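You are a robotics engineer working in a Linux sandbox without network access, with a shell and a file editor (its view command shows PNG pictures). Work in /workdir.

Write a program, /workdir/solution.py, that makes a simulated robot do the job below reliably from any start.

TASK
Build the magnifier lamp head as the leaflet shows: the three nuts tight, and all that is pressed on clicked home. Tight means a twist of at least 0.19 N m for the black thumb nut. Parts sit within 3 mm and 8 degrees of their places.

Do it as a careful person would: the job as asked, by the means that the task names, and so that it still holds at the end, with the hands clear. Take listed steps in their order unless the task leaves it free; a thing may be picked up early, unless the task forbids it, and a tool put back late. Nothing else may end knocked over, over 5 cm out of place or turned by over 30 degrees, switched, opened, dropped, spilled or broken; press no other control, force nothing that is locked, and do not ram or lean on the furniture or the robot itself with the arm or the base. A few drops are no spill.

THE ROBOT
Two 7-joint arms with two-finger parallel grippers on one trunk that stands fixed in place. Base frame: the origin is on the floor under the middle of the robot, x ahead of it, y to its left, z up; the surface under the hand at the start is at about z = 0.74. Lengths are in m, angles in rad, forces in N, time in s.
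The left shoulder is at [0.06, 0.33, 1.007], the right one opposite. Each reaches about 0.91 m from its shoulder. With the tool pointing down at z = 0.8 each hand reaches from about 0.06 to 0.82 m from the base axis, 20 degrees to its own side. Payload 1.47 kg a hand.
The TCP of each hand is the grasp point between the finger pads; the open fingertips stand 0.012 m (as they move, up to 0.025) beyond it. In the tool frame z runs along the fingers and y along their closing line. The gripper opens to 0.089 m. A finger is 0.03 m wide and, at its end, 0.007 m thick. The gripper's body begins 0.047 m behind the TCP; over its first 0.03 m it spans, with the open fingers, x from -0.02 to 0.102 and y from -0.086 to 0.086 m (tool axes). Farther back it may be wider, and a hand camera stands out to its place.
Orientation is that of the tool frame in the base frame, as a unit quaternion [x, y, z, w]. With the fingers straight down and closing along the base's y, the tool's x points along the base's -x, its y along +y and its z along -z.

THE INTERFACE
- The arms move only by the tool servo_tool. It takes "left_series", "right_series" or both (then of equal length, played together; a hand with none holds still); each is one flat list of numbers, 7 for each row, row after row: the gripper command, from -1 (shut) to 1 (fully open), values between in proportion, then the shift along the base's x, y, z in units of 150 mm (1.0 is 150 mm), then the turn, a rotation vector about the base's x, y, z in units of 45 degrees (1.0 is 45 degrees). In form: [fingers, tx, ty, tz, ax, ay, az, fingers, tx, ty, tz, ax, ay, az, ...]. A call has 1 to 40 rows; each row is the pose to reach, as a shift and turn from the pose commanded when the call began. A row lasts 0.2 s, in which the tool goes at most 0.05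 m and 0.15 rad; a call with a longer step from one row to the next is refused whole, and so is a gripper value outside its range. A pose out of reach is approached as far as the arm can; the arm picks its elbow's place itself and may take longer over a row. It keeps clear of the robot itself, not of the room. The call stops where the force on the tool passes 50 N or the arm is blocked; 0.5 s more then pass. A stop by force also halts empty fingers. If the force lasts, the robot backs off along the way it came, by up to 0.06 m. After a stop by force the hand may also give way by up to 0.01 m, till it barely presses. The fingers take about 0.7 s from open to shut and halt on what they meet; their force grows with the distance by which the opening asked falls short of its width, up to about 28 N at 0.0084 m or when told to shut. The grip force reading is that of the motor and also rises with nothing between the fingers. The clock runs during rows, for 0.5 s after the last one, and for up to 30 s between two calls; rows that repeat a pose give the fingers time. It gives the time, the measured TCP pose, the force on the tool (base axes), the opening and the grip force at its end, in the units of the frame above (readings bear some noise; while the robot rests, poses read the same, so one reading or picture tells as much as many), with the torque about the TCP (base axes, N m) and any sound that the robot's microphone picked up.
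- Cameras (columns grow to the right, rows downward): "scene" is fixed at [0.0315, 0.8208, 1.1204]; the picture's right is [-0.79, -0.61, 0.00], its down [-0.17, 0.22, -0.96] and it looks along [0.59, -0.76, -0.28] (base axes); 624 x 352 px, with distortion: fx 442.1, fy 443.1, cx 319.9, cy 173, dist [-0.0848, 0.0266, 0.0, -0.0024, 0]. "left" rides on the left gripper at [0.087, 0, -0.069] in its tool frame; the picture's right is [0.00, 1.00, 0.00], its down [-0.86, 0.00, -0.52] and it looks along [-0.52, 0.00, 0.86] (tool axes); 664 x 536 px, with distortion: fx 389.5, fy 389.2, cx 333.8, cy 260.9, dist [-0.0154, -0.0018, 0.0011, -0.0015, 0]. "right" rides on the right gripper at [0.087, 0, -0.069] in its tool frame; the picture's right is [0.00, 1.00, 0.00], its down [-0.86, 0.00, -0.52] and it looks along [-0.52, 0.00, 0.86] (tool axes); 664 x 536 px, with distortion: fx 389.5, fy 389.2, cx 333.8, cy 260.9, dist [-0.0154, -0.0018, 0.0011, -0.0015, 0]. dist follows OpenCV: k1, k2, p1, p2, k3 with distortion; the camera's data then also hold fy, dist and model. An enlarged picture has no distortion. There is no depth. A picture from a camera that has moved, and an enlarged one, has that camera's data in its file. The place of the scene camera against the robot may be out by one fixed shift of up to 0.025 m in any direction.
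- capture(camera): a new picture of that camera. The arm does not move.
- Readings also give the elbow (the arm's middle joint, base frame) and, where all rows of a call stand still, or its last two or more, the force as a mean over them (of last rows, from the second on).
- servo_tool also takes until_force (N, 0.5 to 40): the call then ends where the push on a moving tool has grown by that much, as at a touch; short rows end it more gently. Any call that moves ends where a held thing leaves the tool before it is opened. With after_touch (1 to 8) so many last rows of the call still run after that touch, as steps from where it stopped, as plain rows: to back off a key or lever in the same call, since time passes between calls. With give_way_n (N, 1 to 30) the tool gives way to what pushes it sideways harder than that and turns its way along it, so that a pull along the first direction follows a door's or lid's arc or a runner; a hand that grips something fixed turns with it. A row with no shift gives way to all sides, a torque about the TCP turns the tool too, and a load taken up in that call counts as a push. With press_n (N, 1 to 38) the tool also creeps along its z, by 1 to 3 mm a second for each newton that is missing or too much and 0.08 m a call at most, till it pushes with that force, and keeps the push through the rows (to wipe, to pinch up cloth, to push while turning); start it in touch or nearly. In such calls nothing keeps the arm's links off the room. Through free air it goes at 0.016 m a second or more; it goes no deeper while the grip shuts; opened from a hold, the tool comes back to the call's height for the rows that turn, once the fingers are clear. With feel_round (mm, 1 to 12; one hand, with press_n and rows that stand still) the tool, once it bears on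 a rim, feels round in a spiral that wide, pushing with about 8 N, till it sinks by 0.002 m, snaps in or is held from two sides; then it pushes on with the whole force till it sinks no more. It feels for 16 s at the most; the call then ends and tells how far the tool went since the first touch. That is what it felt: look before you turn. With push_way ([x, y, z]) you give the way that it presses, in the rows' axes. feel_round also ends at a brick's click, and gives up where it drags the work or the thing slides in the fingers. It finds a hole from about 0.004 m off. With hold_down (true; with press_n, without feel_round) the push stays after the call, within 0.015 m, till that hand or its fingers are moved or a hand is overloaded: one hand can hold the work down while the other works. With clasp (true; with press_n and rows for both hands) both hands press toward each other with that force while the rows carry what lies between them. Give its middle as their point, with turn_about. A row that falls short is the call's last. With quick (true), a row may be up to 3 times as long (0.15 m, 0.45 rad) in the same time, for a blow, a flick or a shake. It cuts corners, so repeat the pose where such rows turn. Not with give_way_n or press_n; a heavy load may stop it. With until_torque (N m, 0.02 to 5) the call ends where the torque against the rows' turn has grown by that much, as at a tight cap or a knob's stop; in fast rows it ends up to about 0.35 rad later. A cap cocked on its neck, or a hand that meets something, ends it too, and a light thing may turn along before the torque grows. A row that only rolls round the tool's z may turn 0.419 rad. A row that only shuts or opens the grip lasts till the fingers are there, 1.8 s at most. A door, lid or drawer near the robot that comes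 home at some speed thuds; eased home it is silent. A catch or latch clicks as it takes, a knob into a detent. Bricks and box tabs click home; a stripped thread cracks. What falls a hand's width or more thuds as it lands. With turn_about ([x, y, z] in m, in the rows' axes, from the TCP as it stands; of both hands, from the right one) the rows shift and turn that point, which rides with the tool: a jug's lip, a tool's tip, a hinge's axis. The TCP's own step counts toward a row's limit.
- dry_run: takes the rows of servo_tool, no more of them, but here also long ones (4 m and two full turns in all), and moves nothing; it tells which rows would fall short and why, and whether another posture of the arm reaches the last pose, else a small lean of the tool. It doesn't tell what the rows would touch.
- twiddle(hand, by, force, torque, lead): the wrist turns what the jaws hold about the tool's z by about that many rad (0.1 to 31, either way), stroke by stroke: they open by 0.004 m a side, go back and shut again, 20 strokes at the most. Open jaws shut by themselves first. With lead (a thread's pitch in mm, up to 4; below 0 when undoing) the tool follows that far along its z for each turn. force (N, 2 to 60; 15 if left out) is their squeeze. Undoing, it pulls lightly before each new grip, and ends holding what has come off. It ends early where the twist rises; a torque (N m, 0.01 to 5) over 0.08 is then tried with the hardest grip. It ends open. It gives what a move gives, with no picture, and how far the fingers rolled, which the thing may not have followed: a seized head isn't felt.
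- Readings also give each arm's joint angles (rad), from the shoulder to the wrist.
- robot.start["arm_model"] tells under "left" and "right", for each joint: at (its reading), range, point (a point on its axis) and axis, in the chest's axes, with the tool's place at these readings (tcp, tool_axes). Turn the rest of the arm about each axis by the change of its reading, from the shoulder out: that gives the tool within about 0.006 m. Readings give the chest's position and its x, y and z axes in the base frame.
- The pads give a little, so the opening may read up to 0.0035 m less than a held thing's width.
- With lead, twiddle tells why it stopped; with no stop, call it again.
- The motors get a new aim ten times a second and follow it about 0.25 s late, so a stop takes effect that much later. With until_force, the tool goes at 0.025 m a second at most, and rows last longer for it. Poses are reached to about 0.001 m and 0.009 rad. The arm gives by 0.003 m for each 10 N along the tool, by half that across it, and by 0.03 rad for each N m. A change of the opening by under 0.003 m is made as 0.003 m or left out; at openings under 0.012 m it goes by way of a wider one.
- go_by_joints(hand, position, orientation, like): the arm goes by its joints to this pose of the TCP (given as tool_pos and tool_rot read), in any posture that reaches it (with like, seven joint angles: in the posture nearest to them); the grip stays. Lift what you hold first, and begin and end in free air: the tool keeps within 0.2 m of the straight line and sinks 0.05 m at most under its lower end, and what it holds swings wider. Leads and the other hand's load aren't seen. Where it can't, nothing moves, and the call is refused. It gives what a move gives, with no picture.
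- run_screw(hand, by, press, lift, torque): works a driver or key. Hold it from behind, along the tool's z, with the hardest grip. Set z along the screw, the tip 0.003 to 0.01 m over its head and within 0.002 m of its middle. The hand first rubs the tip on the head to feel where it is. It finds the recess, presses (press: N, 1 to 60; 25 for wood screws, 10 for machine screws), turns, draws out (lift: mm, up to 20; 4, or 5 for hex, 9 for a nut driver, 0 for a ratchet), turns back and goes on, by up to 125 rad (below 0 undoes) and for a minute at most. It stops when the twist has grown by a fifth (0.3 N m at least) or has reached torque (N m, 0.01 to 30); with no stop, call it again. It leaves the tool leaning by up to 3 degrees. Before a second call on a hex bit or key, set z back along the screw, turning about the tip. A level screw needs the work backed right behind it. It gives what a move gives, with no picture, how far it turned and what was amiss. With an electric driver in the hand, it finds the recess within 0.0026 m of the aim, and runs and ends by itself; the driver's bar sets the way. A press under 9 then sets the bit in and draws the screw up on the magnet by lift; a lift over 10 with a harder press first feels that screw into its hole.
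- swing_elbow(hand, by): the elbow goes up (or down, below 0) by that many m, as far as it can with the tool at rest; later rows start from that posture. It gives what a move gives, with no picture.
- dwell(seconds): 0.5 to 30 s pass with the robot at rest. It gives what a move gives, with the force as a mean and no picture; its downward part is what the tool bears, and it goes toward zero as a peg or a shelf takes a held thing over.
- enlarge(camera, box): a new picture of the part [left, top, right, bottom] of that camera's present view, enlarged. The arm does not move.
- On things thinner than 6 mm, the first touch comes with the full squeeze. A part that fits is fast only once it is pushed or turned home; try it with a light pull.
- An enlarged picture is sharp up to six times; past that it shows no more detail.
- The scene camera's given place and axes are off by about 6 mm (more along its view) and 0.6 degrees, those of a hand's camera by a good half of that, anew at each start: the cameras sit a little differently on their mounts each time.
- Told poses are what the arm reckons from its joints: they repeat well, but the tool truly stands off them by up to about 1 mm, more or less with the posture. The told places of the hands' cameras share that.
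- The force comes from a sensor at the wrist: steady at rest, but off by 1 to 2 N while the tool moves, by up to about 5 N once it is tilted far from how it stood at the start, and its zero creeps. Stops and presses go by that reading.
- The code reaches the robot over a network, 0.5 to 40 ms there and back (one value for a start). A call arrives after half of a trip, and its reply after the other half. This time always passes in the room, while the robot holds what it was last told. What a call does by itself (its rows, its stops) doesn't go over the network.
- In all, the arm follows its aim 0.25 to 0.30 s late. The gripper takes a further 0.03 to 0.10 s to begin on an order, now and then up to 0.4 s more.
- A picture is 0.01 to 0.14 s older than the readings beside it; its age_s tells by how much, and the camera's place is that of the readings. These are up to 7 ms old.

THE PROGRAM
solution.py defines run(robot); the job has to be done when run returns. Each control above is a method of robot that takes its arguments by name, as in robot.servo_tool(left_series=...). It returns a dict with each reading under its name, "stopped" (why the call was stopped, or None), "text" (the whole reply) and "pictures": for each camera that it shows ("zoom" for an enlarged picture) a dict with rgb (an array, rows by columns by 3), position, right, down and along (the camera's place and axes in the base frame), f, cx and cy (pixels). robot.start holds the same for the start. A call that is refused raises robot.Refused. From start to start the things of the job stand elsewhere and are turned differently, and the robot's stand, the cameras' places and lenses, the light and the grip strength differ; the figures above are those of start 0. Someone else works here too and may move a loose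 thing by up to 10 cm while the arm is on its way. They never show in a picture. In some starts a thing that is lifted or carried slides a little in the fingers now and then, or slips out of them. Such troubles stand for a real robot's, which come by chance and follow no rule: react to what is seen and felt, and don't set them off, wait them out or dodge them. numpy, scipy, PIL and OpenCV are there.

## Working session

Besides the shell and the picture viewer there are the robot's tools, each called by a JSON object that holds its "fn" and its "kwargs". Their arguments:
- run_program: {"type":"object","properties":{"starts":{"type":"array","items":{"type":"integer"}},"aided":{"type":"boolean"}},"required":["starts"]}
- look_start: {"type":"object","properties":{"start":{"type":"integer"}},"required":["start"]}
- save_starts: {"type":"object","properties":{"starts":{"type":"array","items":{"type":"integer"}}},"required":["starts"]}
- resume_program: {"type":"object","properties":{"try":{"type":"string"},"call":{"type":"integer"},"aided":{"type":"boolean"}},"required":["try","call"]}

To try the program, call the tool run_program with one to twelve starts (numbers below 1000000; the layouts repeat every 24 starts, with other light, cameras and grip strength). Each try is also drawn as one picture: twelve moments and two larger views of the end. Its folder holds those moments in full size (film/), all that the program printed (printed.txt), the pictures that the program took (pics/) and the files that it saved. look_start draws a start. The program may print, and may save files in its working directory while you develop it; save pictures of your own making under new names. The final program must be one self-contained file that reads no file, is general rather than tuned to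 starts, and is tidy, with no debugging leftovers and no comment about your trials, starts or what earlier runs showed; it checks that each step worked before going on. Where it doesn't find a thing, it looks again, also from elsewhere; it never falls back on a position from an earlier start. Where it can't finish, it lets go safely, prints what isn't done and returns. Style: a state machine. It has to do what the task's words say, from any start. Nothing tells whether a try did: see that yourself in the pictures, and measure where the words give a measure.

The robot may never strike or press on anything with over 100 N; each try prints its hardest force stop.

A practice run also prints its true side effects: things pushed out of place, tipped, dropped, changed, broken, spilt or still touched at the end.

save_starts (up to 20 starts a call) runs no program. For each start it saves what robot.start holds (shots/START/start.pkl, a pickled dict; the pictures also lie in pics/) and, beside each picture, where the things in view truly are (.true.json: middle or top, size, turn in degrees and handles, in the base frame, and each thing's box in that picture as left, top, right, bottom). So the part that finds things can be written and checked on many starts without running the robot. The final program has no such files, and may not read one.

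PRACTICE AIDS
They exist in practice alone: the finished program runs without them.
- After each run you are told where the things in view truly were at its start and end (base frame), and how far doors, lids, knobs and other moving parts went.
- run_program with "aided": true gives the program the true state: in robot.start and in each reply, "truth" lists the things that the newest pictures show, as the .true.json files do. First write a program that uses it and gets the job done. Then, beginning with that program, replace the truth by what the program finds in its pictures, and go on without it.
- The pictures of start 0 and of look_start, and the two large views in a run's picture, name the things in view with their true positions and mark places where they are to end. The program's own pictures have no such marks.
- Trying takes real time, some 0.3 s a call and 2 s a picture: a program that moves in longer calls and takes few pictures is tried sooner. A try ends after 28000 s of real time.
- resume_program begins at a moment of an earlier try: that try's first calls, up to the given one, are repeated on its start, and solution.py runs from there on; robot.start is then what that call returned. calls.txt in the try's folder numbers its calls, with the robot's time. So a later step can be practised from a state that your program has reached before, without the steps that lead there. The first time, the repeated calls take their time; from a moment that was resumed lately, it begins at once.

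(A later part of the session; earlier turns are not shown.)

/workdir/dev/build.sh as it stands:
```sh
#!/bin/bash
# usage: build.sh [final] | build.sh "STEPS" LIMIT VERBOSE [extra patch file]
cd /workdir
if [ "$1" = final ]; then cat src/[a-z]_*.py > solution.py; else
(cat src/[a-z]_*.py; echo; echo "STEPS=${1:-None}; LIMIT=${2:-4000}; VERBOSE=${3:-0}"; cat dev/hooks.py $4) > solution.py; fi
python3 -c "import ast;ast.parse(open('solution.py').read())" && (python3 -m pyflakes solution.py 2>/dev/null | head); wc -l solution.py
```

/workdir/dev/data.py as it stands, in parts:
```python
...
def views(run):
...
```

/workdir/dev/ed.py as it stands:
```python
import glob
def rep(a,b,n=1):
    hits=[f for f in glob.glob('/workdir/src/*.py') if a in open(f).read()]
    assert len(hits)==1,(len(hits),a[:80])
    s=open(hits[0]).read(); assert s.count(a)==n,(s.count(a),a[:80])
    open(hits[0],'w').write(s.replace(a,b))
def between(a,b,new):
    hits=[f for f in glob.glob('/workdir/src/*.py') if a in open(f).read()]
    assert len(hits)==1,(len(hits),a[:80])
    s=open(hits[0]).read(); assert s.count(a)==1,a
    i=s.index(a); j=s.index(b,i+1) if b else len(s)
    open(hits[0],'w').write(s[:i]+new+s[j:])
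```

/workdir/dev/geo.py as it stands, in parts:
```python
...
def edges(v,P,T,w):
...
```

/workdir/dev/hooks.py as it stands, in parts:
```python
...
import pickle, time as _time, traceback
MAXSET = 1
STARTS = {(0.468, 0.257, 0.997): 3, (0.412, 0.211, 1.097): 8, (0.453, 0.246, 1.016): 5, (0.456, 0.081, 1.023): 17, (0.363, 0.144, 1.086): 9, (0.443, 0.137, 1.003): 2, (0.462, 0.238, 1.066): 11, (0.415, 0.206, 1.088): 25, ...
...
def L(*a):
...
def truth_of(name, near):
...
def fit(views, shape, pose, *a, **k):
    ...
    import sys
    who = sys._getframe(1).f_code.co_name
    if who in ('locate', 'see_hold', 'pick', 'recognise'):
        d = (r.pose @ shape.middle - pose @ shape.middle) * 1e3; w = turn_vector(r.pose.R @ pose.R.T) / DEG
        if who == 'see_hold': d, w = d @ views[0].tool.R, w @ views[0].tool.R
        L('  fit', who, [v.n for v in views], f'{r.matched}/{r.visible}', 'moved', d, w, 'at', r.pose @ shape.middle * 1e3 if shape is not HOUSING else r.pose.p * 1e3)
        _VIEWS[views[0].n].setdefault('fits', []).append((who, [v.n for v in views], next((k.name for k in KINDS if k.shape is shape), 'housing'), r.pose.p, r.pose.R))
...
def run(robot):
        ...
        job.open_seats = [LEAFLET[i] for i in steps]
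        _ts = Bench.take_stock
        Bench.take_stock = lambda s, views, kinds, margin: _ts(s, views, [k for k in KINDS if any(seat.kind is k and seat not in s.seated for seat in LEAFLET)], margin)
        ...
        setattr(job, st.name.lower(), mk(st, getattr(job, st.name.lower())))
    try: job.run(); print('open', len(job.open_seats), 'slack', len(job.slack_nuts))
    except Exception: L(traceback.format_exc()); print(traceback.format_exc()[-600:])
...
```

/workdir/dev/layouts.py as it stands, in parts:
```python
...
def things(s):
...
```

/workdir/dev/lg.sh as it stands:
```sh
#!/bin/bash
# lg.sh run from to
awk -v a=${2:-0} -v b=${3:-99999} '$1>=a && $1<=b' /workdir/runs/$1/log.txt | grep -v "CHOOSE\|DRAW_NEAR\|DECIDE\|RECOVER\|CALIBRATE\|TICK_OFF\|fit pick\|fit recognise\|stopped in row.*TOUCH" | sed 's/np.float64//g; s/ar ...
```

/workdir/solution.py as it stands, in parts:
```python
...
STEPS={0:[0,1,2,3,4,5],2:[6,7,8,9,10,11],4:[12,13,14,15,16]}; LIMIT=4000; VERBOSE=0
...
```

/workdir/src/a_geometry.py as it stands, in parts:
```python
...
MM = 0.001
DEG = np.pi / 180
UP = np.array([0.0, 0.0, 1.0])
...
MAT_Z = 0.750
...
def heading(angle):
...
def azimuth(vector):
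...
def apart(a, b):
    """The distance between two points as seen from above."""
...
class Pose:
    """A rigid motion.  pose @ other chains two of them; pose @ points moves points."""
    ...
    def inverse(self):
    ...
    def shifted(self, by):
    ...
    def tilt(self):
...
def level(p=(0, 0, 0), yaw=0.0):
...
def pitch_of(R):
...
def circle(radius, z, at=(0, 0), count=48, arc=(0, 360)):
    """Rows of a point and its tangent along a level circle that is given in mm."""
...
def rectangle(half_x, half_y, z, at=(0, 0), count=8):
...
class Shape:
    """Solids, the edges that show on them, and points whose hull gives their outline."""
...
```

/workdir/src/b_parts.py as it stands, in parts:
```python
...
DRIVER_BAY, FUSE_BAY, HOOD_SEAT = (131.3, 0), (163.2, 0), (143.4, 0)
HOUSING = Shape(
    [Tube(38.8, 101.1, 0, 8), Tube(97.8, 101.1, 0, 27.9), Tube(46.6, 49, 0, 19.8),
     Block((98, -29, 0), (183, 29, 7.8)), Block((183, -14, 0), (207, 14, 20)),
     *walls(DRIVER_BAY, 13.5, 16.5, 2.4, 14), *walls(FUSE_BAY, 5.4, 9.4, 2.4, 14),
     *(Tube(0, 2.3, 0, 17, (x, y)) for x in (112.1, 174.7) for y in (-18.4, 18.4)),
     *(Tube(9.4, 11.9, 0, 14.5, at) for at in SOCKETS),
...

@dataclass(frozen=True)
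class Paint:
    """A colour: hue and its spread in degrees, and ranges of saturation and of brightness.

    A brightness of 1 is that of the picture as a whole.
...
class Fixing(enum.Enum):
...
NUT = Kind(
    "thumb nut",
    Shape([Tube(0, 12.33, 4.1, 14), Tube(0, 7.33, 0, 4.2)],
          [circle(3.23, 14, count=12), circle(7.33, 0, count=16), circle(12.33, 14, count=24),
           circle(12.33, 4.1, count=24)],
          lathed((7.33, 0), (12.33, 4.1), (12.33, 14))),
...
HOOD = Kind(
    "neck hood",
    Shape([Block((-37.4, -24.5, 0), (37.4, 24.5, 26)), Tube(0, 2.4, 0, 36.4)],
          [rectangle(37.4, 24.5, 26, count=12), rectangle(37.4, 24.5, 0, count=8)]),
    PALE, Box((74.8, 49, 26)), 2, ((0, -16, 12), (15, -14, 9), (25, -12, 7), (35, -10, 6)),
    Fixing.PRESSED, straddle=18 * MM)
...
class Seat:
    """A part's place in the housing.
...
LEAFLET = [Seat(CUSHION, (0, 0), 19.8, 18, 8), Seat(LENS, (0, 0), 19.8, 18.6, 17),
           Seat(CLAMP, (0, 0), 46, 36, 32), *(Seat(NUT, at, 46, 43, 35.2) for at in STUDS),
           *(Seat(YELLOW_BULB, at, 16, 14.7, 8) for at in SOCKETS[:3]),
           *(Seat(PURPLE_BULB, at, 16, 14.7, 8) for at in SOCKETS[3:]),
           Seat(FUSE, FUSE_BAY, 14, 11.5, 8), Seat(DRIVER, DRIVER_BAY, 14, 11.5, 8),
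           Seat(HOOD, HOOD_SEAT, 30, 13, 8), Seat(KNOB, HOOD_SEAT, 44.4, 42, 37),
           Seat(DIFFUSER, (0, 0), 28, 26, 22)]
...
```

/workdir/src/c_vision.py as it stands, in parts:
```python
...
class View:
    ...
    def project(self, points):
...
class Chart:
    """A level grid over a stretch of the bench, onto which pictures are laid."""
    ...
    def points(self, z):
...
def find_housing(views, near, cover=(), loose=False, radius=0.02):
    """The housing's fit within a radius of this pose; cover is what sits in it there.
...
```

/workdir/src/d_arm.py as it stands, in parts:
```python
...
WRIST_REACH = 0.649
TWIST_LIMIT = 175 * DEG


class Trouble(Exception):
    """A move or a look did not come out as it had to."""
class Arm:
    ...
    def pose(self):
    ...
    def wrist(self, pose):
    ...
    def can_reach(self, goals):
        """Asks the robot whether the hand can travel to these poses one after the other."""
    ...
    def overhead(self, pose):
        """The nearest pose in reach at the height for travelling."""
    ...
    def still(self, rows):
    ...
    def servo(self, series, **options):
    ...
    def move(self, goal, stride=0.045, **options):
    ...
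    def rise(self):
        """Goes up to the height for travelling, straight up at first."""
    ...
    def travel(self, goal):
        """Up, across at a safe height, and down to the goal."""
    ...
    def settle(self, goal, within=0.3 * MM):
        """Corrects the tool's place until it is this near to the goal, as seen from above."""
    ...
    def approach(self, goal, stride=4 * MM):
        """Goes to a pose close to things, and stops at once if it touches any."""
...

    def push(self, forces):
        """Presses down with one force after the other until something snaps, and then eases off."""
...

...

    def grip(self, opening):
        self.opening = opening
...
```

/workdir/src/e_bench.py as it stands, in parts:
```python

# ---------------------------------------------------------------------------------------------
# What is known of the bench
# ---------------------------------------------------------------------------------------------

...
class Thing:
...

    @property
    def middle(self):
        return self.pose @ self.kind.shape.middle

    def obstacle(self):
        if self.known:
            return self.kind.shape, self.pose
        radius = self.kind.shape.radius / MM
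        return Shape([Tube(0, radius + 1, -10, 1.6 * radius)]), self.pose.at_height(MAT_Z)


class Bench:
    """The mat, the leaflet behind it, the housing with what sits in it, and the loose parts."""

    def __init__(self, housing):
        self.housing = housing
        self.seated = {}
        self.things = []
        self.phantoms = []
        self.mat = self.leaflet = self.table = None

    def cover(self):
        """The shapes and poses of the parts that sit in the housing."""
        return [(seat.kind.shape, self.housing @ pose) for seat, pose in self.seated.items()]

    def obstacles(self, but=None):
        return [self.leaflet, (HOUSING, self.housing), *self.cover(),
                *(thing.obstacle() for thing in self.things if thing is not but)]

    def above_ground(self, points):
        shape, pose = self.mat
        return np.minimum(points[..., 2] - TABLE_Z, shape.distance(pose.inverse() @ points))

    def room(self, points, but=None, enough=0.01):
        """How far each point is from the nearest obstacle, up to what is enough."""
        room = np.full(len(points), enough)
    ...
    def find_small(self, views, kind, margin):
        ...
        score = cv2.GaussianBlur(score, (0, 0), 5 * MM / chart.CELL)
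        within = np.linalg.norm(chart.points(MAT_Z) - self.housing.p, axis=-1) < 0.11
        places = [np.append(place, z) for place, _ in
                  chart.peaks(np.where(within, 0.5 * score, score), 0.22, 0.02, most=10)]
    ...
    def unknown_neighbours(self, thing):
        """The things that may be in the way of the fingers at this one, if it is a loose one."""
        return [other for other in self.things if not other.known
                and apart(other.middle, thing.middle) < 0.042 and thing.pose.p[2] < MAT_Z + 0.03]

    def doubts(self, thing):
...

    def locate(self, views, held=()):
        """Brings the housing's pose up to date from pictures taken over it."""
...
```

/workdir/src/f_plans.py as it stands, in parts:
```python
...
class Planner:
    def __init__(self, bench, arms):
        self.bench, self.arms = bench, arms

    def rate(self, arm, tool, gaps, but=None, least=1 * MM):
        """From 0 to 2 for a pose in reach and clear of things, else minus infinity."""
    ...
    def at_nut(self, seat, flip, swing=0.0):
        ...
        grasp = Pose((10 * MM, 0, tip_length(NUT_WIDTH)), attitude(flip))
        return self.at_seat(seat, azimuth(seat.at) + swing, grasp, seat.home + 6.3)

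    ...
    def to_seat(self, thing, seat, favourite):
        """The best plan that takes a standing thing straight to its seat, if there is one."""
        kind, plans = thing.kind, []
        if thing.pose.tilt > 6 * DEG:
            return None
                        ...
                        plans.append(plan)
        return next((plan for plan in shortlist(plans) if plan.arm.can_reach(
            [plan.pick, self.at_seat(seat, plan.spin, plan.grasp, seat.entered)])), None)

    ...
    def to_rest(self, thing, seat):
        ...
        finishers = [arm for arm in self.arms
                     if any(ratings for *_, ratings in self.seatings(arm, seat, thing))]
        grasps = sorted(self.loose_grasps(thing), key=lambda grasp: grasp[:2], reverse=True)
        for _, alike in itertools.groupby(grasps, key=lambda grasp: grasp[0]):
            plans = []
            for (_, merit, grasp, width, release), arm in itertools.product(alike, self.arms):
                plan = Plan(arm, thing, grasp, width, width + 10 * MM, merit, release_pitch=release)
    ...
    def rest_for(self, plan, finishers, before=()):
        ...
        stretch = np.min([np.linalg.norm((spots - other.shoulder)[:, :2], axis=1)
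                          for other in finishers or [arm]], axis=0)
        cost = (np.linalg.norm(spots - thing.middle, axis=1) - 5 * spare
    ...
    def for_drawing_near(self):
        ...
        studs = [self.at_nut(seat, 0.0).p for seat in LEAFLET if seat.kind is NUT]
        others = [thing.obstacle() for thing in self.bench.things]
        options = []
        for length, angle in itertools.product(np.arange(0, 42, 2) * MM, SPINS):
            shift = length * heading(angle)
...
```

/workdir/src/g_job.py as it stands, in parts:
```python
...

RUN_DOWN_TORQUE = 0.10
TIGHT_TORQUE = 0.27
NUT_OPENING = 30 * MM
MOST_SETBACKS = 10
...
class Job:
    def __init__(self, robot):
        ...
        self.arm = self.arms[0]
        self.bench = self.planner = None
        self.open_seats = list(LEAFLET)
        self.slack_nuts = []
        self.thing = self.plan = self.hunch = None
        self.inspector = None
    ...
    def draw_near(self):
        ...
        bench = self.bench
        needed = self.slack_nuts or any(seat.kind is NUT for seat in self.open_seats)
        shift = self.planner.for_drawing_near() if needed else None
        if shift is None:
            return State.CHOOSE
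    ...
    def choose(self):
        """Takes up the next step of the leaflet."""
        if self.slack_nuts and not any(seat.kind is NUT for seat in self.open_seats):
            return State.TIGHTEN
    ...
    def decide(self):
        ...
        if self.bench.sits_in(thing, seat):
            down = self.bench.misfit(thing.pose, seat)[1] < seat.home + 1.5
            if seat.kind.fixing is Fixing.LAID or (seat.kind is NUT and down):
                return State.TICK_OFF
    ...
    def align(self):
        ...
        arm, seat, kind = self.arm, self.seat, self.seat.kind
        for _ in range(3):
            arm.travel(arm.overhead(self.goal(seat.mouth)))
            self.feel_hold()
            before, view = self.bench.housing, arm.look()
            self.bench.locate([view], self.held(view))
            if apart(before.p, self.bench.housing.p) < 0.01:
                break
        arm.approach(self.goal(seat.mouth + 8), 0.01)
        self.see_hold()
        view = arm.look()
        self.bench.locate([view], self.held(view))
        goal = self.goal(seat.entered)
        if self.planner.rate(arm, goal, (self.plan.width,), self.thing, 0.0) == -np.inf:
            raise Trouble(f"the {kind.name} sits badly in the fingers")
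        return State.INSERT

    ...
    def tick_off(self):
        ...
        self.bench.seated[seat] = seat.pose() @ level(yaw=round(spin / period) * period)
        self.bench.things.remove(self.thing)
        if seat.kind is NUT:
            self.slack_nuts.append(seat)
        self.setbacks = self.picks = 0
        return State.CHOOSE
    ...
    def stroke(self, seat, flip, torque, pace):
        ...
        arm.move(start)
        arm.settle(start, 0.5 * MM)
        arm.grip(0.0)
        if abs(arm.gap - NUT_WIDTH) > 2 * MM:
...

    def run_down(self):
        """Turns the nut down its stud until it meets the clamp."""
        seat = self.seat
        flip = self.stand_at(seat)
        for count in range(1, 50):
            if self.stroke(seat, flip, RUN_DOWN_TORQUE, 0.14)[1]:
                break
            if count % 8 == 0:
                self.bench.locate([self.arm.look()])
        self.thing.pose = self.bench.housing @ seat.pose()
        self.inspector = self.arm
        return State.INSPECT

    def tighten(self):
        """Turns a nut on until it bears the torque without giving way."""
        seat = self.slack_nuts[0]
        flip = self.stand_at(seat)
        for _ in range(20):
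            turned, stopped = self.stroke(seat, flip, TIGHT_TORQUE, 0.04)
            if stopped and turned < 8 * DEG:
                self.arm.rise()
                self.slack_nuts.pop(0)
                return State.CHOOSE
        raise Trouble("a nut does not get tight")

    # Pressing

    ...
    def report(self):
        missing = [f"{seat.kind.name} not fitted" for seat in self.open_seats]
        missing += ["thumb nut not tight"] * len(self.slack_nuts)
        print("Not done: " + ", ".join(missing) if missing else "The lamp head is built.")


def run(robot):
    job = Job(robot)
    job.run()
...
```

```bash
cd /workdir; ls -ld --time-style=full-iso runs/02[3-7]* | awk '{print $7,$9}'; grep "pushed\|TROUBLE\|touch 3\|FINISH\|GIVE\|JOINTS\|snap" runs/027_start2/log.txt | cut -c1-130 | grep -v "#"; tail -12 runs/027_start2/log.txt | cut -c1-200; echo; dev/lg.sh 027_start4 277 668 170 | grep -v "swing\|dry\|stock\|INSPECT" | cut -c1-150 | head -70
```

```text
18:18:06.100978256 runs/023_start0
17:57:24.208932866 runs/023_start2
17:55:54.080929572 runs/023_start4
18:27:16.932998389 runs/024_start2
18:28:31.109001100 runs/025_start2
18:29:58.561004296 runs/026_start2
19:05:20.597081855 runs/027_start0
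18:51:03.561050531 runs/027_start2
18:44:13.181035532 runs/027_start4
  253.0   touch 3 [675.1  97.3 798.4] [-0.8  0.3  0.2] height 15.3
  255.3   touch 3 [675.5  96.9 798.1] [-0.8 -0.4  0.2] height 15.0
  259.5   pushed (9, 17) [673.9  97.1 795. ] [ 2.7 -1.2  2.8] False height 12.0
  263.1   pushed (24, 31) [674.   97.2 791.1] [ 6.6 -2.9  2.6] True height 8.1
  317.9   touch 3 [538.9  96.6 798.5] [-0.7 -0.8  0.4] height 15.4
  320.1   touch 3 [539.3  96.7 798.2] [-0.9  0.3 -0.4] height 15.1
  324.4   pushed (9, 17) [538.1  96.8 795.7] [ 3.5 -2.5  1.5] False height 12.6
  329.3   pushed (24, 31) [536.5  97.8 790.4] [ 5.7 -3.5  3.2] True height 7.3
  386.3   touch 3 [602.7 -19.4 798. ] [-0.4  0.  -0.9] height 14.7
  391.3   pushed (9, 17) [601.8 -18.7 795.4] [ 0.5 -0.2  3.4] False height 12.1
  396.2   pushed (24, 31) [600.8 -18.1 790.3] [ 6.3 -4.9  4.7] True height 7.1
  441.5   touch 3 [669.   18.9 799.2] [-1.6  0.6  0. ] height 15.2
  443.9   touch 3 [669.8  18.6 797.9] [-0.5  0.3 -0.7] height 13.9
  448.9   pushed (9, 17) [669.1  19.6 795.3] [ 2.5 -0.6  2.9] False height 11.4
  452.5   pushed (24, 31) [669.1  19.5 791.4] [ 4.8 -2.8  2.3] True height 7.5
  505.8   touch 3 [603.4 139.5 798.6] [-0.7  0.4 -0.3] height 15.1
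  507.9   touch 3 [603.5 139.4 798.6] [-0.9  0.4 -0.3] height 15.1
  512.9   pushed (9, 17) [602.4 140.2 796.1] [ 2.5 -1.1  0.4] False height 12.6
  517.9   pushed (24, 31) [600.4 140.4 790.6] [ 6.1 -3.   3.5] True height 7.1
  921.1 SET_DOWN purple bulb unit #758 l tw -87/-87 elbow 1.29
  926.3    #761 l {'until_force': 2.5} [532.5 431.4 778.9] F [-2.1, -0.1, 0.3] Tz -0.01 gap 0.0176 stopped in row 9 (left hand): TOUCHe now lies on the row's l
  929.6   touch 2.5 [532.5 431.4 778.9] [-2.1 -0.1  0.3] 
  932.9 INSPECT purple bulb unit #765 l tw -87/-87 elbow 1.29
  941.2   recognise purple bulb unit [109, 110, 111] (array([532.6, 432. , 758.9]), 0.1, np.float64(-1.2)) was [532.4 431.7 758.9] TRUE [532. 431. 759.] T0 y71.0 0.7s
  941.2 DECIDE purple bulb unit #775 l tw 109/115 elbow 1.28
  941.2   plan None 1.4s
  941.2   plan left merit 2.80 w 18 pick [532.6 432.  779.2] pitch 0 twist 77 spin None rest (array([532.2, 432.2, 779.3]), 0, 78) 1.8s
  941.2 PICK purple bulb unit #777 l tw 109/115 elbow 1.28
  941.2 GIVE_UP purple bulb unit #777 l tw 109/115 elbow 1.28
  947.1 FINISH purple bulb unit #779 l tw 110/115 elbow 1.29
  948.9    swing left [-0.101, 0.3371, 1.257] 113 None

 286.2 recognise lamp driver [43, 44, 45] (([465.7, -96.8, 750.4]), 0.4, (170.9)) was [ 473.5 -102.9 755. ] TRUE [466. -96. 750.] T0 y80.0 1.1s
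 296.4 recognise thumb nut [46, 47, 48] None was [452.5 -71.4 755. ] TRUE [561. -40. 757.] T0 y-86.0 0.0s
 305.5 recognise lamp driver [49, 50, 51] (([465.5, -96.6, 750.7]), 0.6, (170.7)) was [ 452.5 -108.9 755. ] TRUE [466. -96. 750.] T0 y80.0 1.1s
 310.3 plan left merit 3.39 w 32 pick [463.9 -96.5 776.6] pitch 15 twist 46 spin -180 rest None 0.1s
 322.1 recognise lamp driver [52, 53, 54] (([466.1, -95.9, 750.7]), 0.7, (170.3)) was [465.7 -96.8 750.4] TRUE [466. -96. 750.] T0 y80.0 1.1s
 322.1 plan left merit 4.10 w 32 pick [464.2 -95.5 776.9] pitch 15 twist 45 spin -180 rest None 0.1s
 322.1 PICK lamp driver #248 l tw -86/-115 e 1.17
 345.1 ALIGN lamp driver #263 l tw 62/45 e 1.25
 348.4 fit locate [56] 94/102 moved [-0.3 0.3 0.1] [ 0. -0. -0.1] at [606.1 107. 750.9]
 352.2 fit see_hold [57] 77/79 moved [-0.5 0.1 0.4] [-0.2 0.8 0. ] at [737.1 107.5 782.8]
 352.2 fit see_hold [57] 74/80 moved [-0. 0. 0.] [-0. 0. 0.1] at [737.4 107.5 783.3]
 352.2 fit locate [58] 52/60 moved [ 0.2 0.1 -0.1] [-0. 0. -0.] at [606.3 107.1 750.8]
 352.2 INSERT lamp driver #270 l tw 35/22 e 1.16
 357.4 touch 3 [736.6 107.2 798.7] [ 0.2 -0.3 -0.9] height 10.9
 357.4 #275 l {'press_n': 9} [735.5 107.4 795.8] F [-0.2, -0.2, 8.2] Tz 0.03 gap 0.0319 
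 358.8 #276 l {'press_n': 17} [735.1 107.5 795.6] F [0.2, -0.6, 16.0] Tz 0.04 gap 0.0319 
 362.5 pushed (9, 17) [734.7 107.8 795.8] [ 2.1 -1.2 3. ] False height 8.0
 362.5 #280 l {'press_n': 24} [734.7 107.5 794.3] F [1.0, -0.3, 19.3] Tz 0.03 gap 0.0319 heard: snap
 366.2 pushed (24, 31) [734.8 107.5 794.4] [ 3. -2.1 3.5] True height 6.6
 367.6 PRESS lamp driver #284 l tw 36/23 e 1.16
 380.7 recognise neck hood [59, 60, 61] (([769. , 187.6, 768.5]), 0.3, (0.2)) was [768.9 188.2 768.4] TRUE [769. 187. 768.] T0 y-90.0 0.1s
 380.7 plan left merit 4.43 w 49 pick [764.6 187.6 785.3] pitch 15 twist 14 spin 0.0 rest None 0.1s
 380.7 PICK neck hood #297 l tw -103/-115 e 1.11
 398.7 ALIGN neck hood #309 l tw 23/14 e 1.17
 400.8 fit locate [63] 11/17 moved [-0.1 -0. -0.2] [-0. -0. 0.] at [606.2 107.1 750.6]
 404.2 fit see_hold [64] 32/42 moved [ 0.3 -0.1 -0.2] [0.2 0.2 0.5] at [750.2 107. 807.1]
 404.2 fit locate [65] 1/1 moved [ 0.4 0.1 -0. ] [-0. 0. -0.] at [606.6 107.2 750.6]
 404.2 INSERT neck hood #316 l tw 32/22 e 1.16
 420.8 touch 3 [744.8 107.7 794.3] [ 0.4 -0.3 -0.7] height 9.0
 420.8 #331 l {'press_n': 9} [744.6 107.5 794. ] F [-0.7, 0.1, 9.0] Tz 0.03 gap 0.0487 
 422.1 #332 l {'press_n': 17} [744.4 107.6 793.8] F [-0.3, -0.1, 15.2] Tz 0.04 gap 0.0487 
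 425.8 pushed (9, 17) [744.1 107.7 794.2] [ 0.6 -0.1 3.4] False height 9.0
 425.8 #336 l {'press_n': 24} [743.6 108. 793.8] F [1.8, -1.2, 19.6] Tz 0.04 gap 0.0487 
 427.2 #337 l {'press_n': 31} [744. 107.8 792.1] F [6.6, -2.7, 26.2] Tz 0.05 gap 0.0487 heard: snap
 430.9 pushed (24, 31) [744. 107.8 792.1] [ 6.5 -2.2 5.6] True height 7.1
 432.3 PRESS neck hood #341 l tw 35/23 e 1.15
 445.9 recognise dimmer knob [66, 67, 68] (([474.4, 99.1, 752.4]), 34.5, (4.9)) was [472. 96.6 755. ] TRUE [474. 99. 752.] T34 y-13.0 0.8s
 445.9 plan None 0.0s
 445.9 plan left merit 2.36 w 21 pick [466.2 97.9 773.3] pitch 22 twist 54 spin None rest (([515.2, -99. , 779.8]), -12, 52) 0.7s
 445.9 PICK dimmer knob #355 l tw -106/-115 e 1.28
 473.2 SET_DOWN dimmer knob #374 l tw 71/54 e 1.30
 483.4 touch 2.5 [515.1 -99.6 780.2] [ 0.1 -0.1 0.7] 
 502.4 recognise dimmer knob [70, 71, 72] (([ 510.5, -101.5, 757.8]), 0.1, (-3.6)) was [ 510.8 -100.8 758.1] TRUE [ 511. -101. 758.] T0 y-3.0 0.9s
 502.4 plan right merit 4.29 w 21 pick [ 504.1 -104.7 781.7] pitch 35 twist -1 spin 0.0 rest None 1.1s
 502.4 PICK dimmer knob #393 r tw 91/115 e 1.25
 532.7 ALIGN dimmer knob #414 r tw -69/-1 e 1.29
 537.7 fit locate [74] 33/96 moved [-0.5 0.2 0. ] [ 0. -0. -0.5] at [606.1 107.4 750.6]
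 537.7 TROUBLE the housing is not in sight
 552.3 touch 2.5 [621.1 -62.9 781.6] [0.7 0.6 0.3] 
 554.6 SURVEY dimmer knob #426 r tw -18/9 e 1.25
 624.2 recognise dimmer knob [84, 85, 86] None was [749. 107.9 794.8] TRUE [628. -59. 758.] T0 y-1.0 0.3s
 638.6 recognise dimmer knob [87, 88, 89] (([627.8, -59.2, 757.9]), 0.2, (2.8)) was [628. -59.4 755. ] TRUE [628. -59. 758.] T0 y-1.0 0.8s
 638.6 plan right merit 4.15 w 21 pick [620.9 -61.4 781.8] pitch 35 twist -15 spin 15 rest None 1.2s
 638.6 PICK dimmer knob #479 r tw -110/-115 e 1.20
 659.1 ALIGN dimmer knob #492 r tw -31/-16 e 1.26
 661.9 fit locate [91] 37/96 moved [-0.5 -0.4 -0.2] [-0. -0. -0.4] at [605.1 107.1 750. ]
 661.9 TROUBLE the housing is not in sight
 661.9 FINISH dimmer knob #495 r tw -13/-4 e 1.13
```

```bash
cd /workdir; awk '$1>=520 && $1<=640' runs/027_start2/log.txt | grep "plan\|dry" | cut -c1-230 | head -12; python3 dev/show.py 027_start4 0.6 3 56 58 63 65 74 91
```

```text
  530.7   plan None 1.4s
  530.7   plan left merit 2.65 w 18 pick [537.3 475.  769. ] pitch 0 twist 72 spin None rest (array([532.2, 439.7, 779.3]), 0, 77) 1.9s
  573.2   plan None 1.4s
  573.2    dry left row 6, 7 (row 6: joint 7 at its end (1 is at the shoulder); short by 0.0 m and 1.0
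  573.2   plan left merit 2.80 w 18 pick [532.9 432.5 778.9] pitch 0 twist -87 spin None rest (array([532.2, 432.2, 779.3]), 0, -87) 1.8s
  614.1   plan None 1.4s
  614.1   plan left merit 2.80 w 18 pick [532.1 431.7 779.2] pitch 0 twist 78 spin None rest (array([532.2, 432.2, 779.3]), 0, 78) 1.8s
```

View /tmp/a.png

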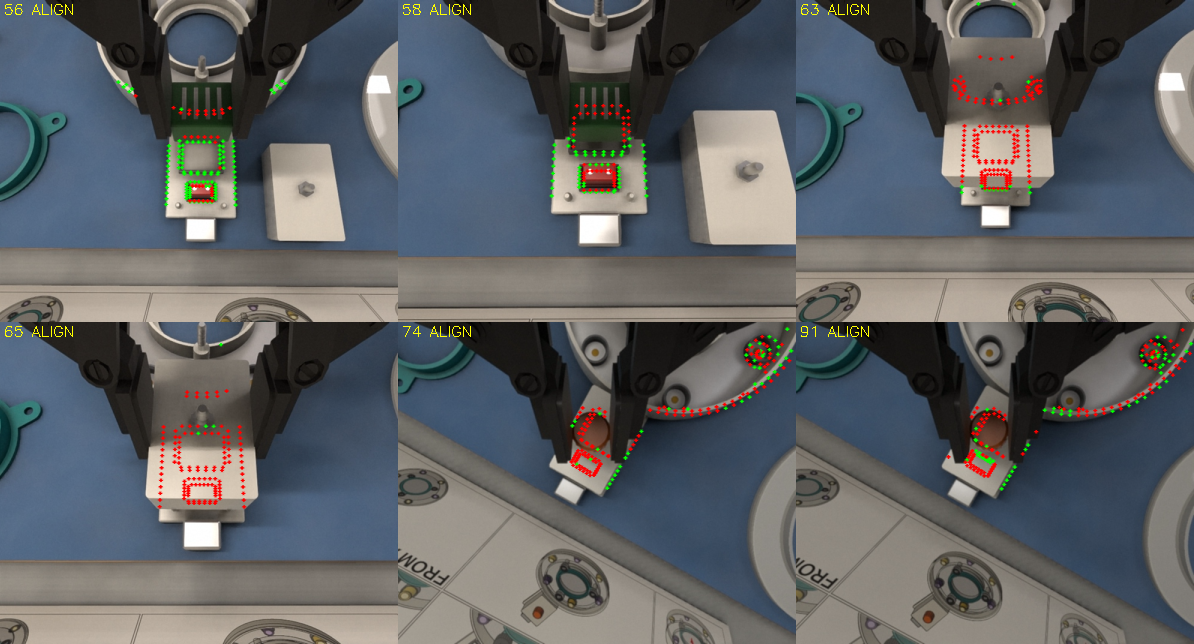

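```bash
cd /workdir; cat dev/data.py | head -40; python3 - <<'EOF'
exec(open('/workdir/dev/data.py').read())
V=views('027_start4'); v=V[91]
who,ns,name,p,R=v.d['fits'][0]; P=Pose(p,R)
cover=[(HOOD.shape,P@LEAFLET[14].pose())]
for w in ((3,2,1.5,1,.8,.8),(8,6,5,4,3,2,1.5,1,.8,.8)):
    r=fit([v],HOUSING,P,(5,5,1.5,.2,.2,5),w,cover); print(r.matched,r.visible,r.pose.p*1e3,r.pose.yaw/DEG)
r=fit([v],HOUSING,P,(15,15,15,1,1,5),w,cover); print(r.matched,r.visible,r.pose.p*1e3,r.pose.yaw/DEG,r.pose.tilt/DEG)
im=cv2.resize(v.rgb[...,::-1],None,fx=2,fy=2)
for q in v.project(P@HOUSING.edges[:,:3]): cv2.circle(im,(int(q[0]*2),int(q[1]*2)),1,(0,255,0),-1)
for q in v.project(cover[0][1]@HOOD.shape.edges[:,:3]): cv2.circle(im,(int(q[0]*2),int(q[1]*2)),1,(0,0,255),-1)
cv2.imwrite('/tmp/a.png',im[::-1,::-1][:640,400:])
print(v.tool.p,pitch_of(v.tool.R)/DEG, v.d['pic'].get('age_s'))
EOF
```

```text
import pickle,glob,sys,time,numpy as np,cv2,os
np.set_printoptions(precision=1,suppress=True,linewidth=190)
for f in sorted(glob.glob('/workdir/src/[a-z]_*.py')): exec(compile(open(f).read(),f,'exec'))
def views(run):
    V=pickle.load(open(glob.glob(f'/workdir/runs/{run}*/views.pkl')[0],'rb'))
    class Lazy:
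        def __len__(s): return len(V)
        def __getitem__(s,i):
            d=V[i]; v=View({**d['pic'],'rgb':cv2.imdecode(d['pic']['rgb'],1)},Camera(Pose(*d['mount']),Pose(*d['corr']),d['balance']),d['gap']); v.d=d; return v
    return Lazy()
def draw(v,shape,pose,cover=(),sc=1.0,window=0.8e-3,im=None):
    if im is None: im=cv2.resize(v.rgb[...,::-1],None,fx=sc,fy=sc,interpolation=cv2.INTER_CUBIC)
    P,pl,seen=trace(v,shape,pose,window,cover); m=np.abs((pl*(P-v.camera.p)).sum(1))<window/2
    for u,s in zip((v.project(P)+0.5)*sc-0.5,seen&m): cv2.circle(im,(int(u[0]*16),int(u[1]*16)),20,(0,255,0) if s else (0,0,255),-1,cv2.LINE_AA,4)
    return im
def grid(ims,cols):
    h=max(i.shape[0] for i in ims); w=max(i.shape[1] for i in ims)
    ims=[np.pad(i,((0,h-i.shape[0]),(0,w-i.shape[1]),(0,0))) for i in ims]
    while len(ims)%cols: ims=ims+[ims[0]*0]
    return np.vstack([np.hstack(ims[i:i+cols]) for i in range(0,len(ims),cols)])
SH={k.name:k.shape for k in KINDS}; SH['housing']=HOUSING
36 94 [605.1 105.8 750. ] 0.3225002252690207
85 93 [606.1 104.3 749.3] 0.8491952388564962
85 94 [605.9 104.3 749.4] 0.8392362174135227 0.27003757853417765
[0.7 0.1 0.9] 34.993548803139404 0.046
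```

View /tmp/a.png

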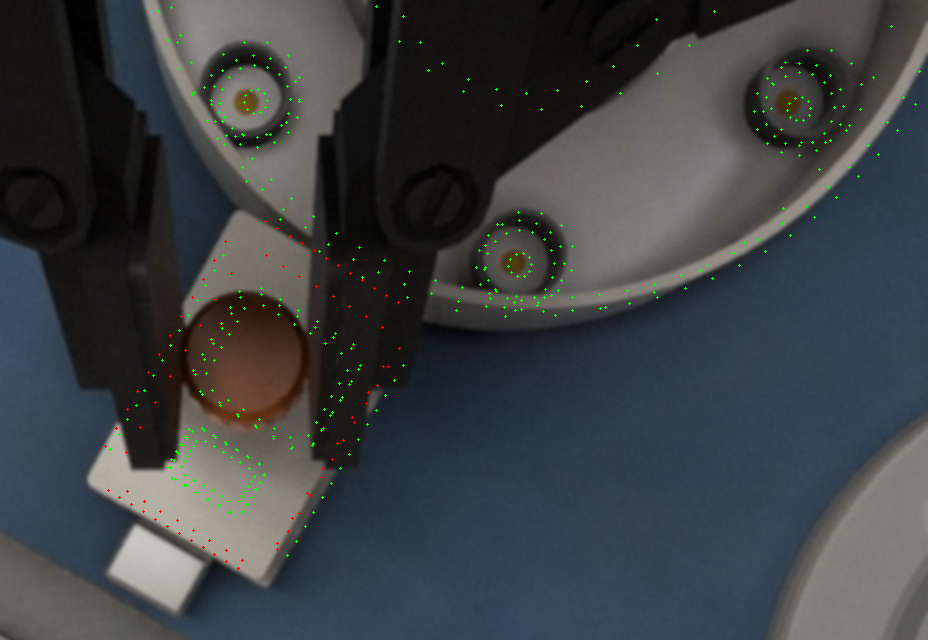

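```bash
cd /workdir; cat > /tmp/e.py <<'EOF'
exec(open('/workdir/dev/ed.py').read())
between('    def push(self, forces):','    def grip(self',
'''    @property
    def outward(self):
        return heading(azimuth(self.wrist(self.pose)))

    def push(self, forces):
        """Presses down with one force after the other until something snaps, and then eases off.

        An arm that presses also bends outward, so it aims inward and gives way sideways.
        """
        for force in forces:
            if not self.snapped:
                self.servo(self.still(4), press_n=force, give_way_n=3,
                           push_way=(-UP - 0.27 * self.outward).tolist())
        self.unload()

    def unload(self):
        """Gives way to the force on the tool until little of it is left."""
        axes = level(yaw=azimuth(self.outward)).R
        for _ in range(3):
            if np.linalg.norm(self.force) > 3.5:
                self.shift(0.8 * axes @ COMPLIANCE @ axes.T @ self.force)

''')
rep('''TWIST_LIMIT = 175 * DEG
''','''TWIST_LIMIT = 175 * DEG
COMPLIANCE = np.array([[0.3, 0, 0.18], [0, 0.22, 0], [0.18, 0, 0.48]]) * MM  # outward, aside, up
''')
between('    def locate(self, views, held=()):','\n\n# ------',
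'''    def refit(self, views, held=()):
        """Corrects the housing's pose if it is near the known one; tells whether that was so."""
        hooded = any(seat.kind is HOOD for seat in self.seated)
        for wide in ((), (8, 6, 5, 4)):
            result = fit(views, HOODED_HOUSING if hooded else HOUSING, self.housing,
                         (5, 5, 1.5, 0.2, 0.2, 5), (*wide, 3, 2, 1.5, 1, 0.8, 0.8),
                         [*self.cover(), *held])
            if result.share > 0.62 and result.matched > 30:
                self.housing = level(result.pose.p, result.pose.yaw)
                return True
        return False

    def locate(self, views, held=()):
        """Brings the housing's pose up to date from pictures taken over it."""
        if not self.refit(views, held):
            result = find_housing(views, self.housing, self.cover(), radius=0.12)
            if result is None:
                raise Trouble("the housing is not in sight")
            self.housing = level(result.pose.p, result.pose.yaw)
''' if False else '''    def refit(self, views, held=()):
        """Corrects the housing's pose if it is near the known one; tells whether that was so."""
        hooded = any(seat.kind is HOOD for seat in self.seated)
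        for wide in ((), (8, 6, 5, 4)):
            result = fit(views, HOODED_HOUSING if hooded else HOUSING, self.housing,
                         (5, 5, 1.5, 0.2, 0.2, 5), (*wide, 3, 2, 1.5, 1, 0.8, 0.8),
                         [*self.cover(), *held])
            if result.share > 0.62 and result.matched > 30:
                self.housing = level(result.pose.p, result.pose.yaw)
                return True
        return False

    def locate(self, views, held=()):
        """Brings the housing's pose up to date from pictures taken over it."""
        if not self.refit(views, held):
            result = find_housing(views, self.housing, self.cover(), radius=0.12)
            if result is None:
                raise Trouble("the housing is not in sight")
            self.housing = level(result.pose.p, result.pose.yaw)
''') if False else None
s=open('/workdir/src/e_bench.py').read()
s=s[:s.index('    def locate(self, views, held=()):')]+'''    def refit(self, views, held=()):
        """Corrects the housing's pose if it is near the known one; tells whether that was so."""
        hooded = any(seat.kind is HOOD for seat in self.seated)
        for wide in ((), (8, 6, 5, 4)):
            result = fit(views, HOODED_HOUSING if hooded else HOUSING, self.housing,
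                         (5, 5, 1.5, 0.2, 0.2, 5), (*wide, 3, 2, 1.5, 1, 0.8, 0.8),
                         [*self.cover(), *held])
            if result.share > 0.62 and result.matched > 30:
                self.housing = level(result.pose.p, result.pose.yaw)
                return True
        return False

    def locate(self, views, held=()):
        """Brings the housing's pose up to date from pictures taken over it."""
        if not self.refit(views, held):
            result = find_housing(views, self.housing, self.cover(), radius=0.12)
            if result is None:
                raise Trouble("the housing is not in sight")
            self.housing = level(result.pose.p, result.pose.yaw)
'''
open('/workdir/src/e_bench.py','w').write(s)
rep('''

@dataclass(frozen=True)
class Paint:''','''HOODED_HOUSING = Shape(HOUSING.solids, [HOUSING.edges, rectangle(37.4, 24.5, 34.6, HOOD_SEAT, 16)])


@dataclass(frozen=True)
class Paint:''')
rep('''    def obstacles(self, but=None):
        return [self.leaflet, (HOUSING, self.housing), *self.cover(),
                *(thing.obstacle() for thing in self.things if thing is not but)]
''','''    def obstacles(self, but=None):
        """All that is in the way; mere patches of colour in the housing are likely its own."""
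        return [self.leaflet, (HOUSING, self.housing), *self.cover(),
                *(thing.obstacle() for thing in self.things if thing is not but
                  and (thing.known or not self.in_housing(thing.middle)))]

    def in_housing(self, points):
        x, y = (self.housing.inverse() @ points).T[:2] / MM
        return (np.hypot(x, y) < 101) | ((abs(x - 140) < 45) & (abs(y) < 29))
''')
rep('''        within = np.linalg.norm(chart.points(MAT_Z) - self.housing.p, axis=-1) < 0.11
''','''        within = self.in_housing(chart.points(MAT_Z)).T
''')
rep('''        return [other for other in self.things if not other.known
                and apart(other.middle, thing.middle) < 0.042 and thing.pose.p[2] < MAT_Z + 0.03]
''','''        return [other for other in self.things if not other.known
                and apart(other.middle, thing.middle) < 0.042 and not self.in_housing(other.middle)]
''')
rep('''        """The things that may be in the way of the fingers at this one, if it is a loose one."""''',
    '''        """The things that may be in the way of the fingers at this one."""''')
rep('''        others = [thing.obstacle() for thing in self.bench.things]
''','''        others = [thing.obstacle() for thing in self.bench.things
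                  if not self.bench.in_housing(thing.middle)]
''')
between('''        for _ in range(3):
            arm.travel(arm.overhead(self.goal(seat.mouth)))''','''        goal = self.goal(seat.entered)''',
'''        for _ in range(3):
            before = self.bench.housing
            inward = before.R @ UP * 0 + before.R[:, 0] * min(84 - seat.at[0], 0) * 1.3 * MM
            arm.travel(arm.overhead(self.goal(seat.mouth).shifted(inward)))
            self.feel_hold()
            view = arm.look()
            self.bench.locate([view], self.held(view))
            if apart(before.p, self.bench.housing.p) < 0.01:
                break
        arm.move(arm.overhead(self.goal(seat.mouth)))
        arm.approach(self.goal(seat.mouth + 8), 0.01)
        self.see_hold()
        view = arm.look()
        self.bench.refit([view], self.held(view))
'''.replace("before.R @ UP * 0 + ",""))
# nuts
rep('''RUN_DOWN_TORQUE = 0.10
TIGHT_TORQUE = 0.27
''','''SNUG_TORQUE = 0.11
TIGHT_TORQUE = 0.26
THREAD_PITCH = 1.0
''')
rep('''        self.slack_nuts = []
''','''        self.twists_due = [(seat, torque) for torque in (SNUG_TORQUE, TIGHT_TORQUE, TIGHT_TORQUE)
                           for seat in LEAFLET if seat.kind is NUT]
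''')
rep('''        needed = self.slack_nuts or any(seat.kind is NUT for seat in self.open_seats)
        shift = self.planner.for_drawing_near() if needed else None
''','''        shift = self.planner.for_drawing_near() if self.twists_due else None
''')
rep("        if self.slack_nuts and not any(","        if self.twists_due and not any(")
rep('''        self.bench.things.remove(self.thing)
        if seat.kind is NUT:
            self.slack_nuts.append(seat)
''','''        wanted = [seat.kind for seat in self.open_seats]
        self.bench.things = [thing for thing in self.bench.things
                             if thing is not self.thing and thing.kind in wanted]
''')
rep('''        missing += ["thumb nut not tight"] * len(self.slack_nuts)
''','''        missing += ["thumb nut not tight"] * len({seat for seat, _ in self.twists_due})
''')
rep("Seat(NUT, at, 46, 43, 35.2)","Seat(NUT, at, 46, 43, 34.8)")
rep("seat.home + 1.5\n","seat.home + 1.8\n")
rep("seat.home + 6.3)","seat.home + 6.7)")
rep("        arm.settle(start, 0.5 * MM)\n        arm.grip(0.0)","        arm.settle(start, 0.8 * MM)\n        arm.grip(0.0)")
between('    def run_down(self):','    # Pressing',
'''    def run_down(self):
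        """Turns the nut down to just over the clamp, which a nut that pulls alone would tilt."""
        seat = self.seat
        turns = (self.bench.misfit(self.thing.pose, seat)[1] - seat.home - 0.3) / THREAD_PITCH
        flip = self.stand_at(seat)
        for count in range(1, 1 + int(turns * 2 * np.pi / STROKE)):
            if self.stroke(seat, flip, SNUG_TORQUE, 0.14)[1]:
                break
            if count % 10 == 0:
                self.bench.locate([self.arm.look()])
        self.thing.pose = self.bench.housing @ seat.pose()
        self.inspector = self.arm
        return State.INSPECT

    def tighten(self):
        """Turns one nut on until it bears its torque; the nuts take turns, snug first."""
        seat, torque = self.twists_due[0]
        flip = self.stand_at(seat)
        if not any(self.stroke(seat, flip, torque, 0.07)[1] for _ in range(20)):
            raise Trouble("a nut does not get tight")
        self.arm.rise()
        self.twists_due.pop(0)
        return State.CHOOSE

''')
# finishers
rep('''        self.bench, self.arms = bench, arms
''','''        self.bench, self.arms = bench, arms
        self.balked = set()
''')
rep('''        kind, plans = thing.kind, []
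        if thing.pose.tilt''','''        kind, plans, self.balked = thing.kind, [], set()
        if thing.pose.tilt''')
rep('''        return next((plan for plan in shortlist(plans) if plan.arm.can_reach(
''','''        self.balked = {plan.arm for plan in plans}
        return next((plan for plan in shortlist(plans) if plan.arm.can_reach(
''')
rep('''                     if any(ratings for *_, ratings in self.seatings(arm, seat, thing))]
''','''                     if any(ratings for *_, ratings in self.seatings(arm, seat, thing))]
        if not finishers:
            raise Trouble(f"no hand can get to the seat of the {thing.kind.name}")
        finishers = [arm for arm in finishers if arm not in self.balked] or finishers
''')
rep("for other in finishers or [arm]], axis=0)","for other in finishers], axis=0)")
rep("Seat(HOOD, HOOD_SEAT, 30, 13, 8)","Seat(HOOD, HOOD_SEAT, 30, 13, 8.6)")
EOF
python3 /tmp/e.py; python3 - <<'EOF'
s=open('/workdir/dev/hooks.py').read()
s=s.replace("        _ts = Bench.take_stock","        if 3 not in steps: job.twists_due = []\n        _ts = Bench.take_stock")
s=s.replace("len(job.slack_nuts)","len(job.twists_due)")
s=s.replace("('locate', 'see_hold',","('refit', 'see_hold',").replace("if shape is not HOUSING else","if shape not in (HOUSING, HOODED_HOUSING) else")
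s=s.replace("""            r = None""","")
s=s.replace("def run(robot):\n    rb","""_tick = Job.tick_off
def _t(s):
    k, m = s.seat.kind, s.bench.housing @ s.seat.pose() @ s.seat.kind.shape.middle
    if _J['aided'] and k.fixing in (Fixing.PRESSED, Fixing.PRESSED_BY_BOTH): s.arm.rise(); s.arm.look(); L('  DONE', k.name, m * 1e3, truth_of(k.name, m))
    r = _tick(s)
    if STEPS: s.bench.things = _J.pop('keep', s.bench.things)
    return r
def _t2(s):
    _J['keep'] = [t for t in s.bench.things if t is not s.thing and any(q.kind is t.kind and q not in s.bench.seated and q is not s.seat for q in LEAFLET)]
    return _t(s)
Job.tick_off = _t2
def run(robot):
    rb""")
open('/workdir/dev/hooks.py','w').write(s)
EOF
grep -n "inward" src/g_job.py; dev/build.sh "{0:[0,1,2,3,4,5],4:[14,15],2:[16],6:[16]}" 4000 0;  python3 - <<'EOF'
exec(open('/workdir/dev/data.py').read())
b=Bench(level((0.6,0.05,0.75),0.1)); c=Chart((0.4,-0.2),(0.9,0.3)); print(b.in_housing(c.points(0.75)).T.shape,c.x.shape,b.in_housing(np.array([0.6,0.05,0.76])), b.in_housing(c.points(0.75)).T[166,240])
EOF
```

```text
356:            inward = before.R[:, 0] * min(84 - seat.at[0], 0) * 1.3 * MM
357:            arm.travel(arm.overhead(self.goal(seat.mouth).shifted(inward)))
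2358 solution.py
(334, 334) (334, 334) True True
```

```bash
cd /workdir; cat > /tmp/e.py <<'EOF'
exec(open('/workdir/dev/ed.py').read())
rep('''        x, y = (self.housing.inverse() @ points).T[:2] / MM
''','''        x, y, _ = np.moveaxis(self.housing.inverse() @ points / MM, -1, 0)
''')
rep("self.in_housing(chart.points(MAT_Z)).T","self.in_housing(chart.points(MAT_Z))")
EOF
python3 /tmp/e.py; sed -i 's/^MAXSET = 1/MAXSET = 0/' dev/hooks.py; dev/build.sh "{4:[14,15],0:[14,15],2:[16],6:[16]}" 500 0
```

```text
2358 solution.py
```

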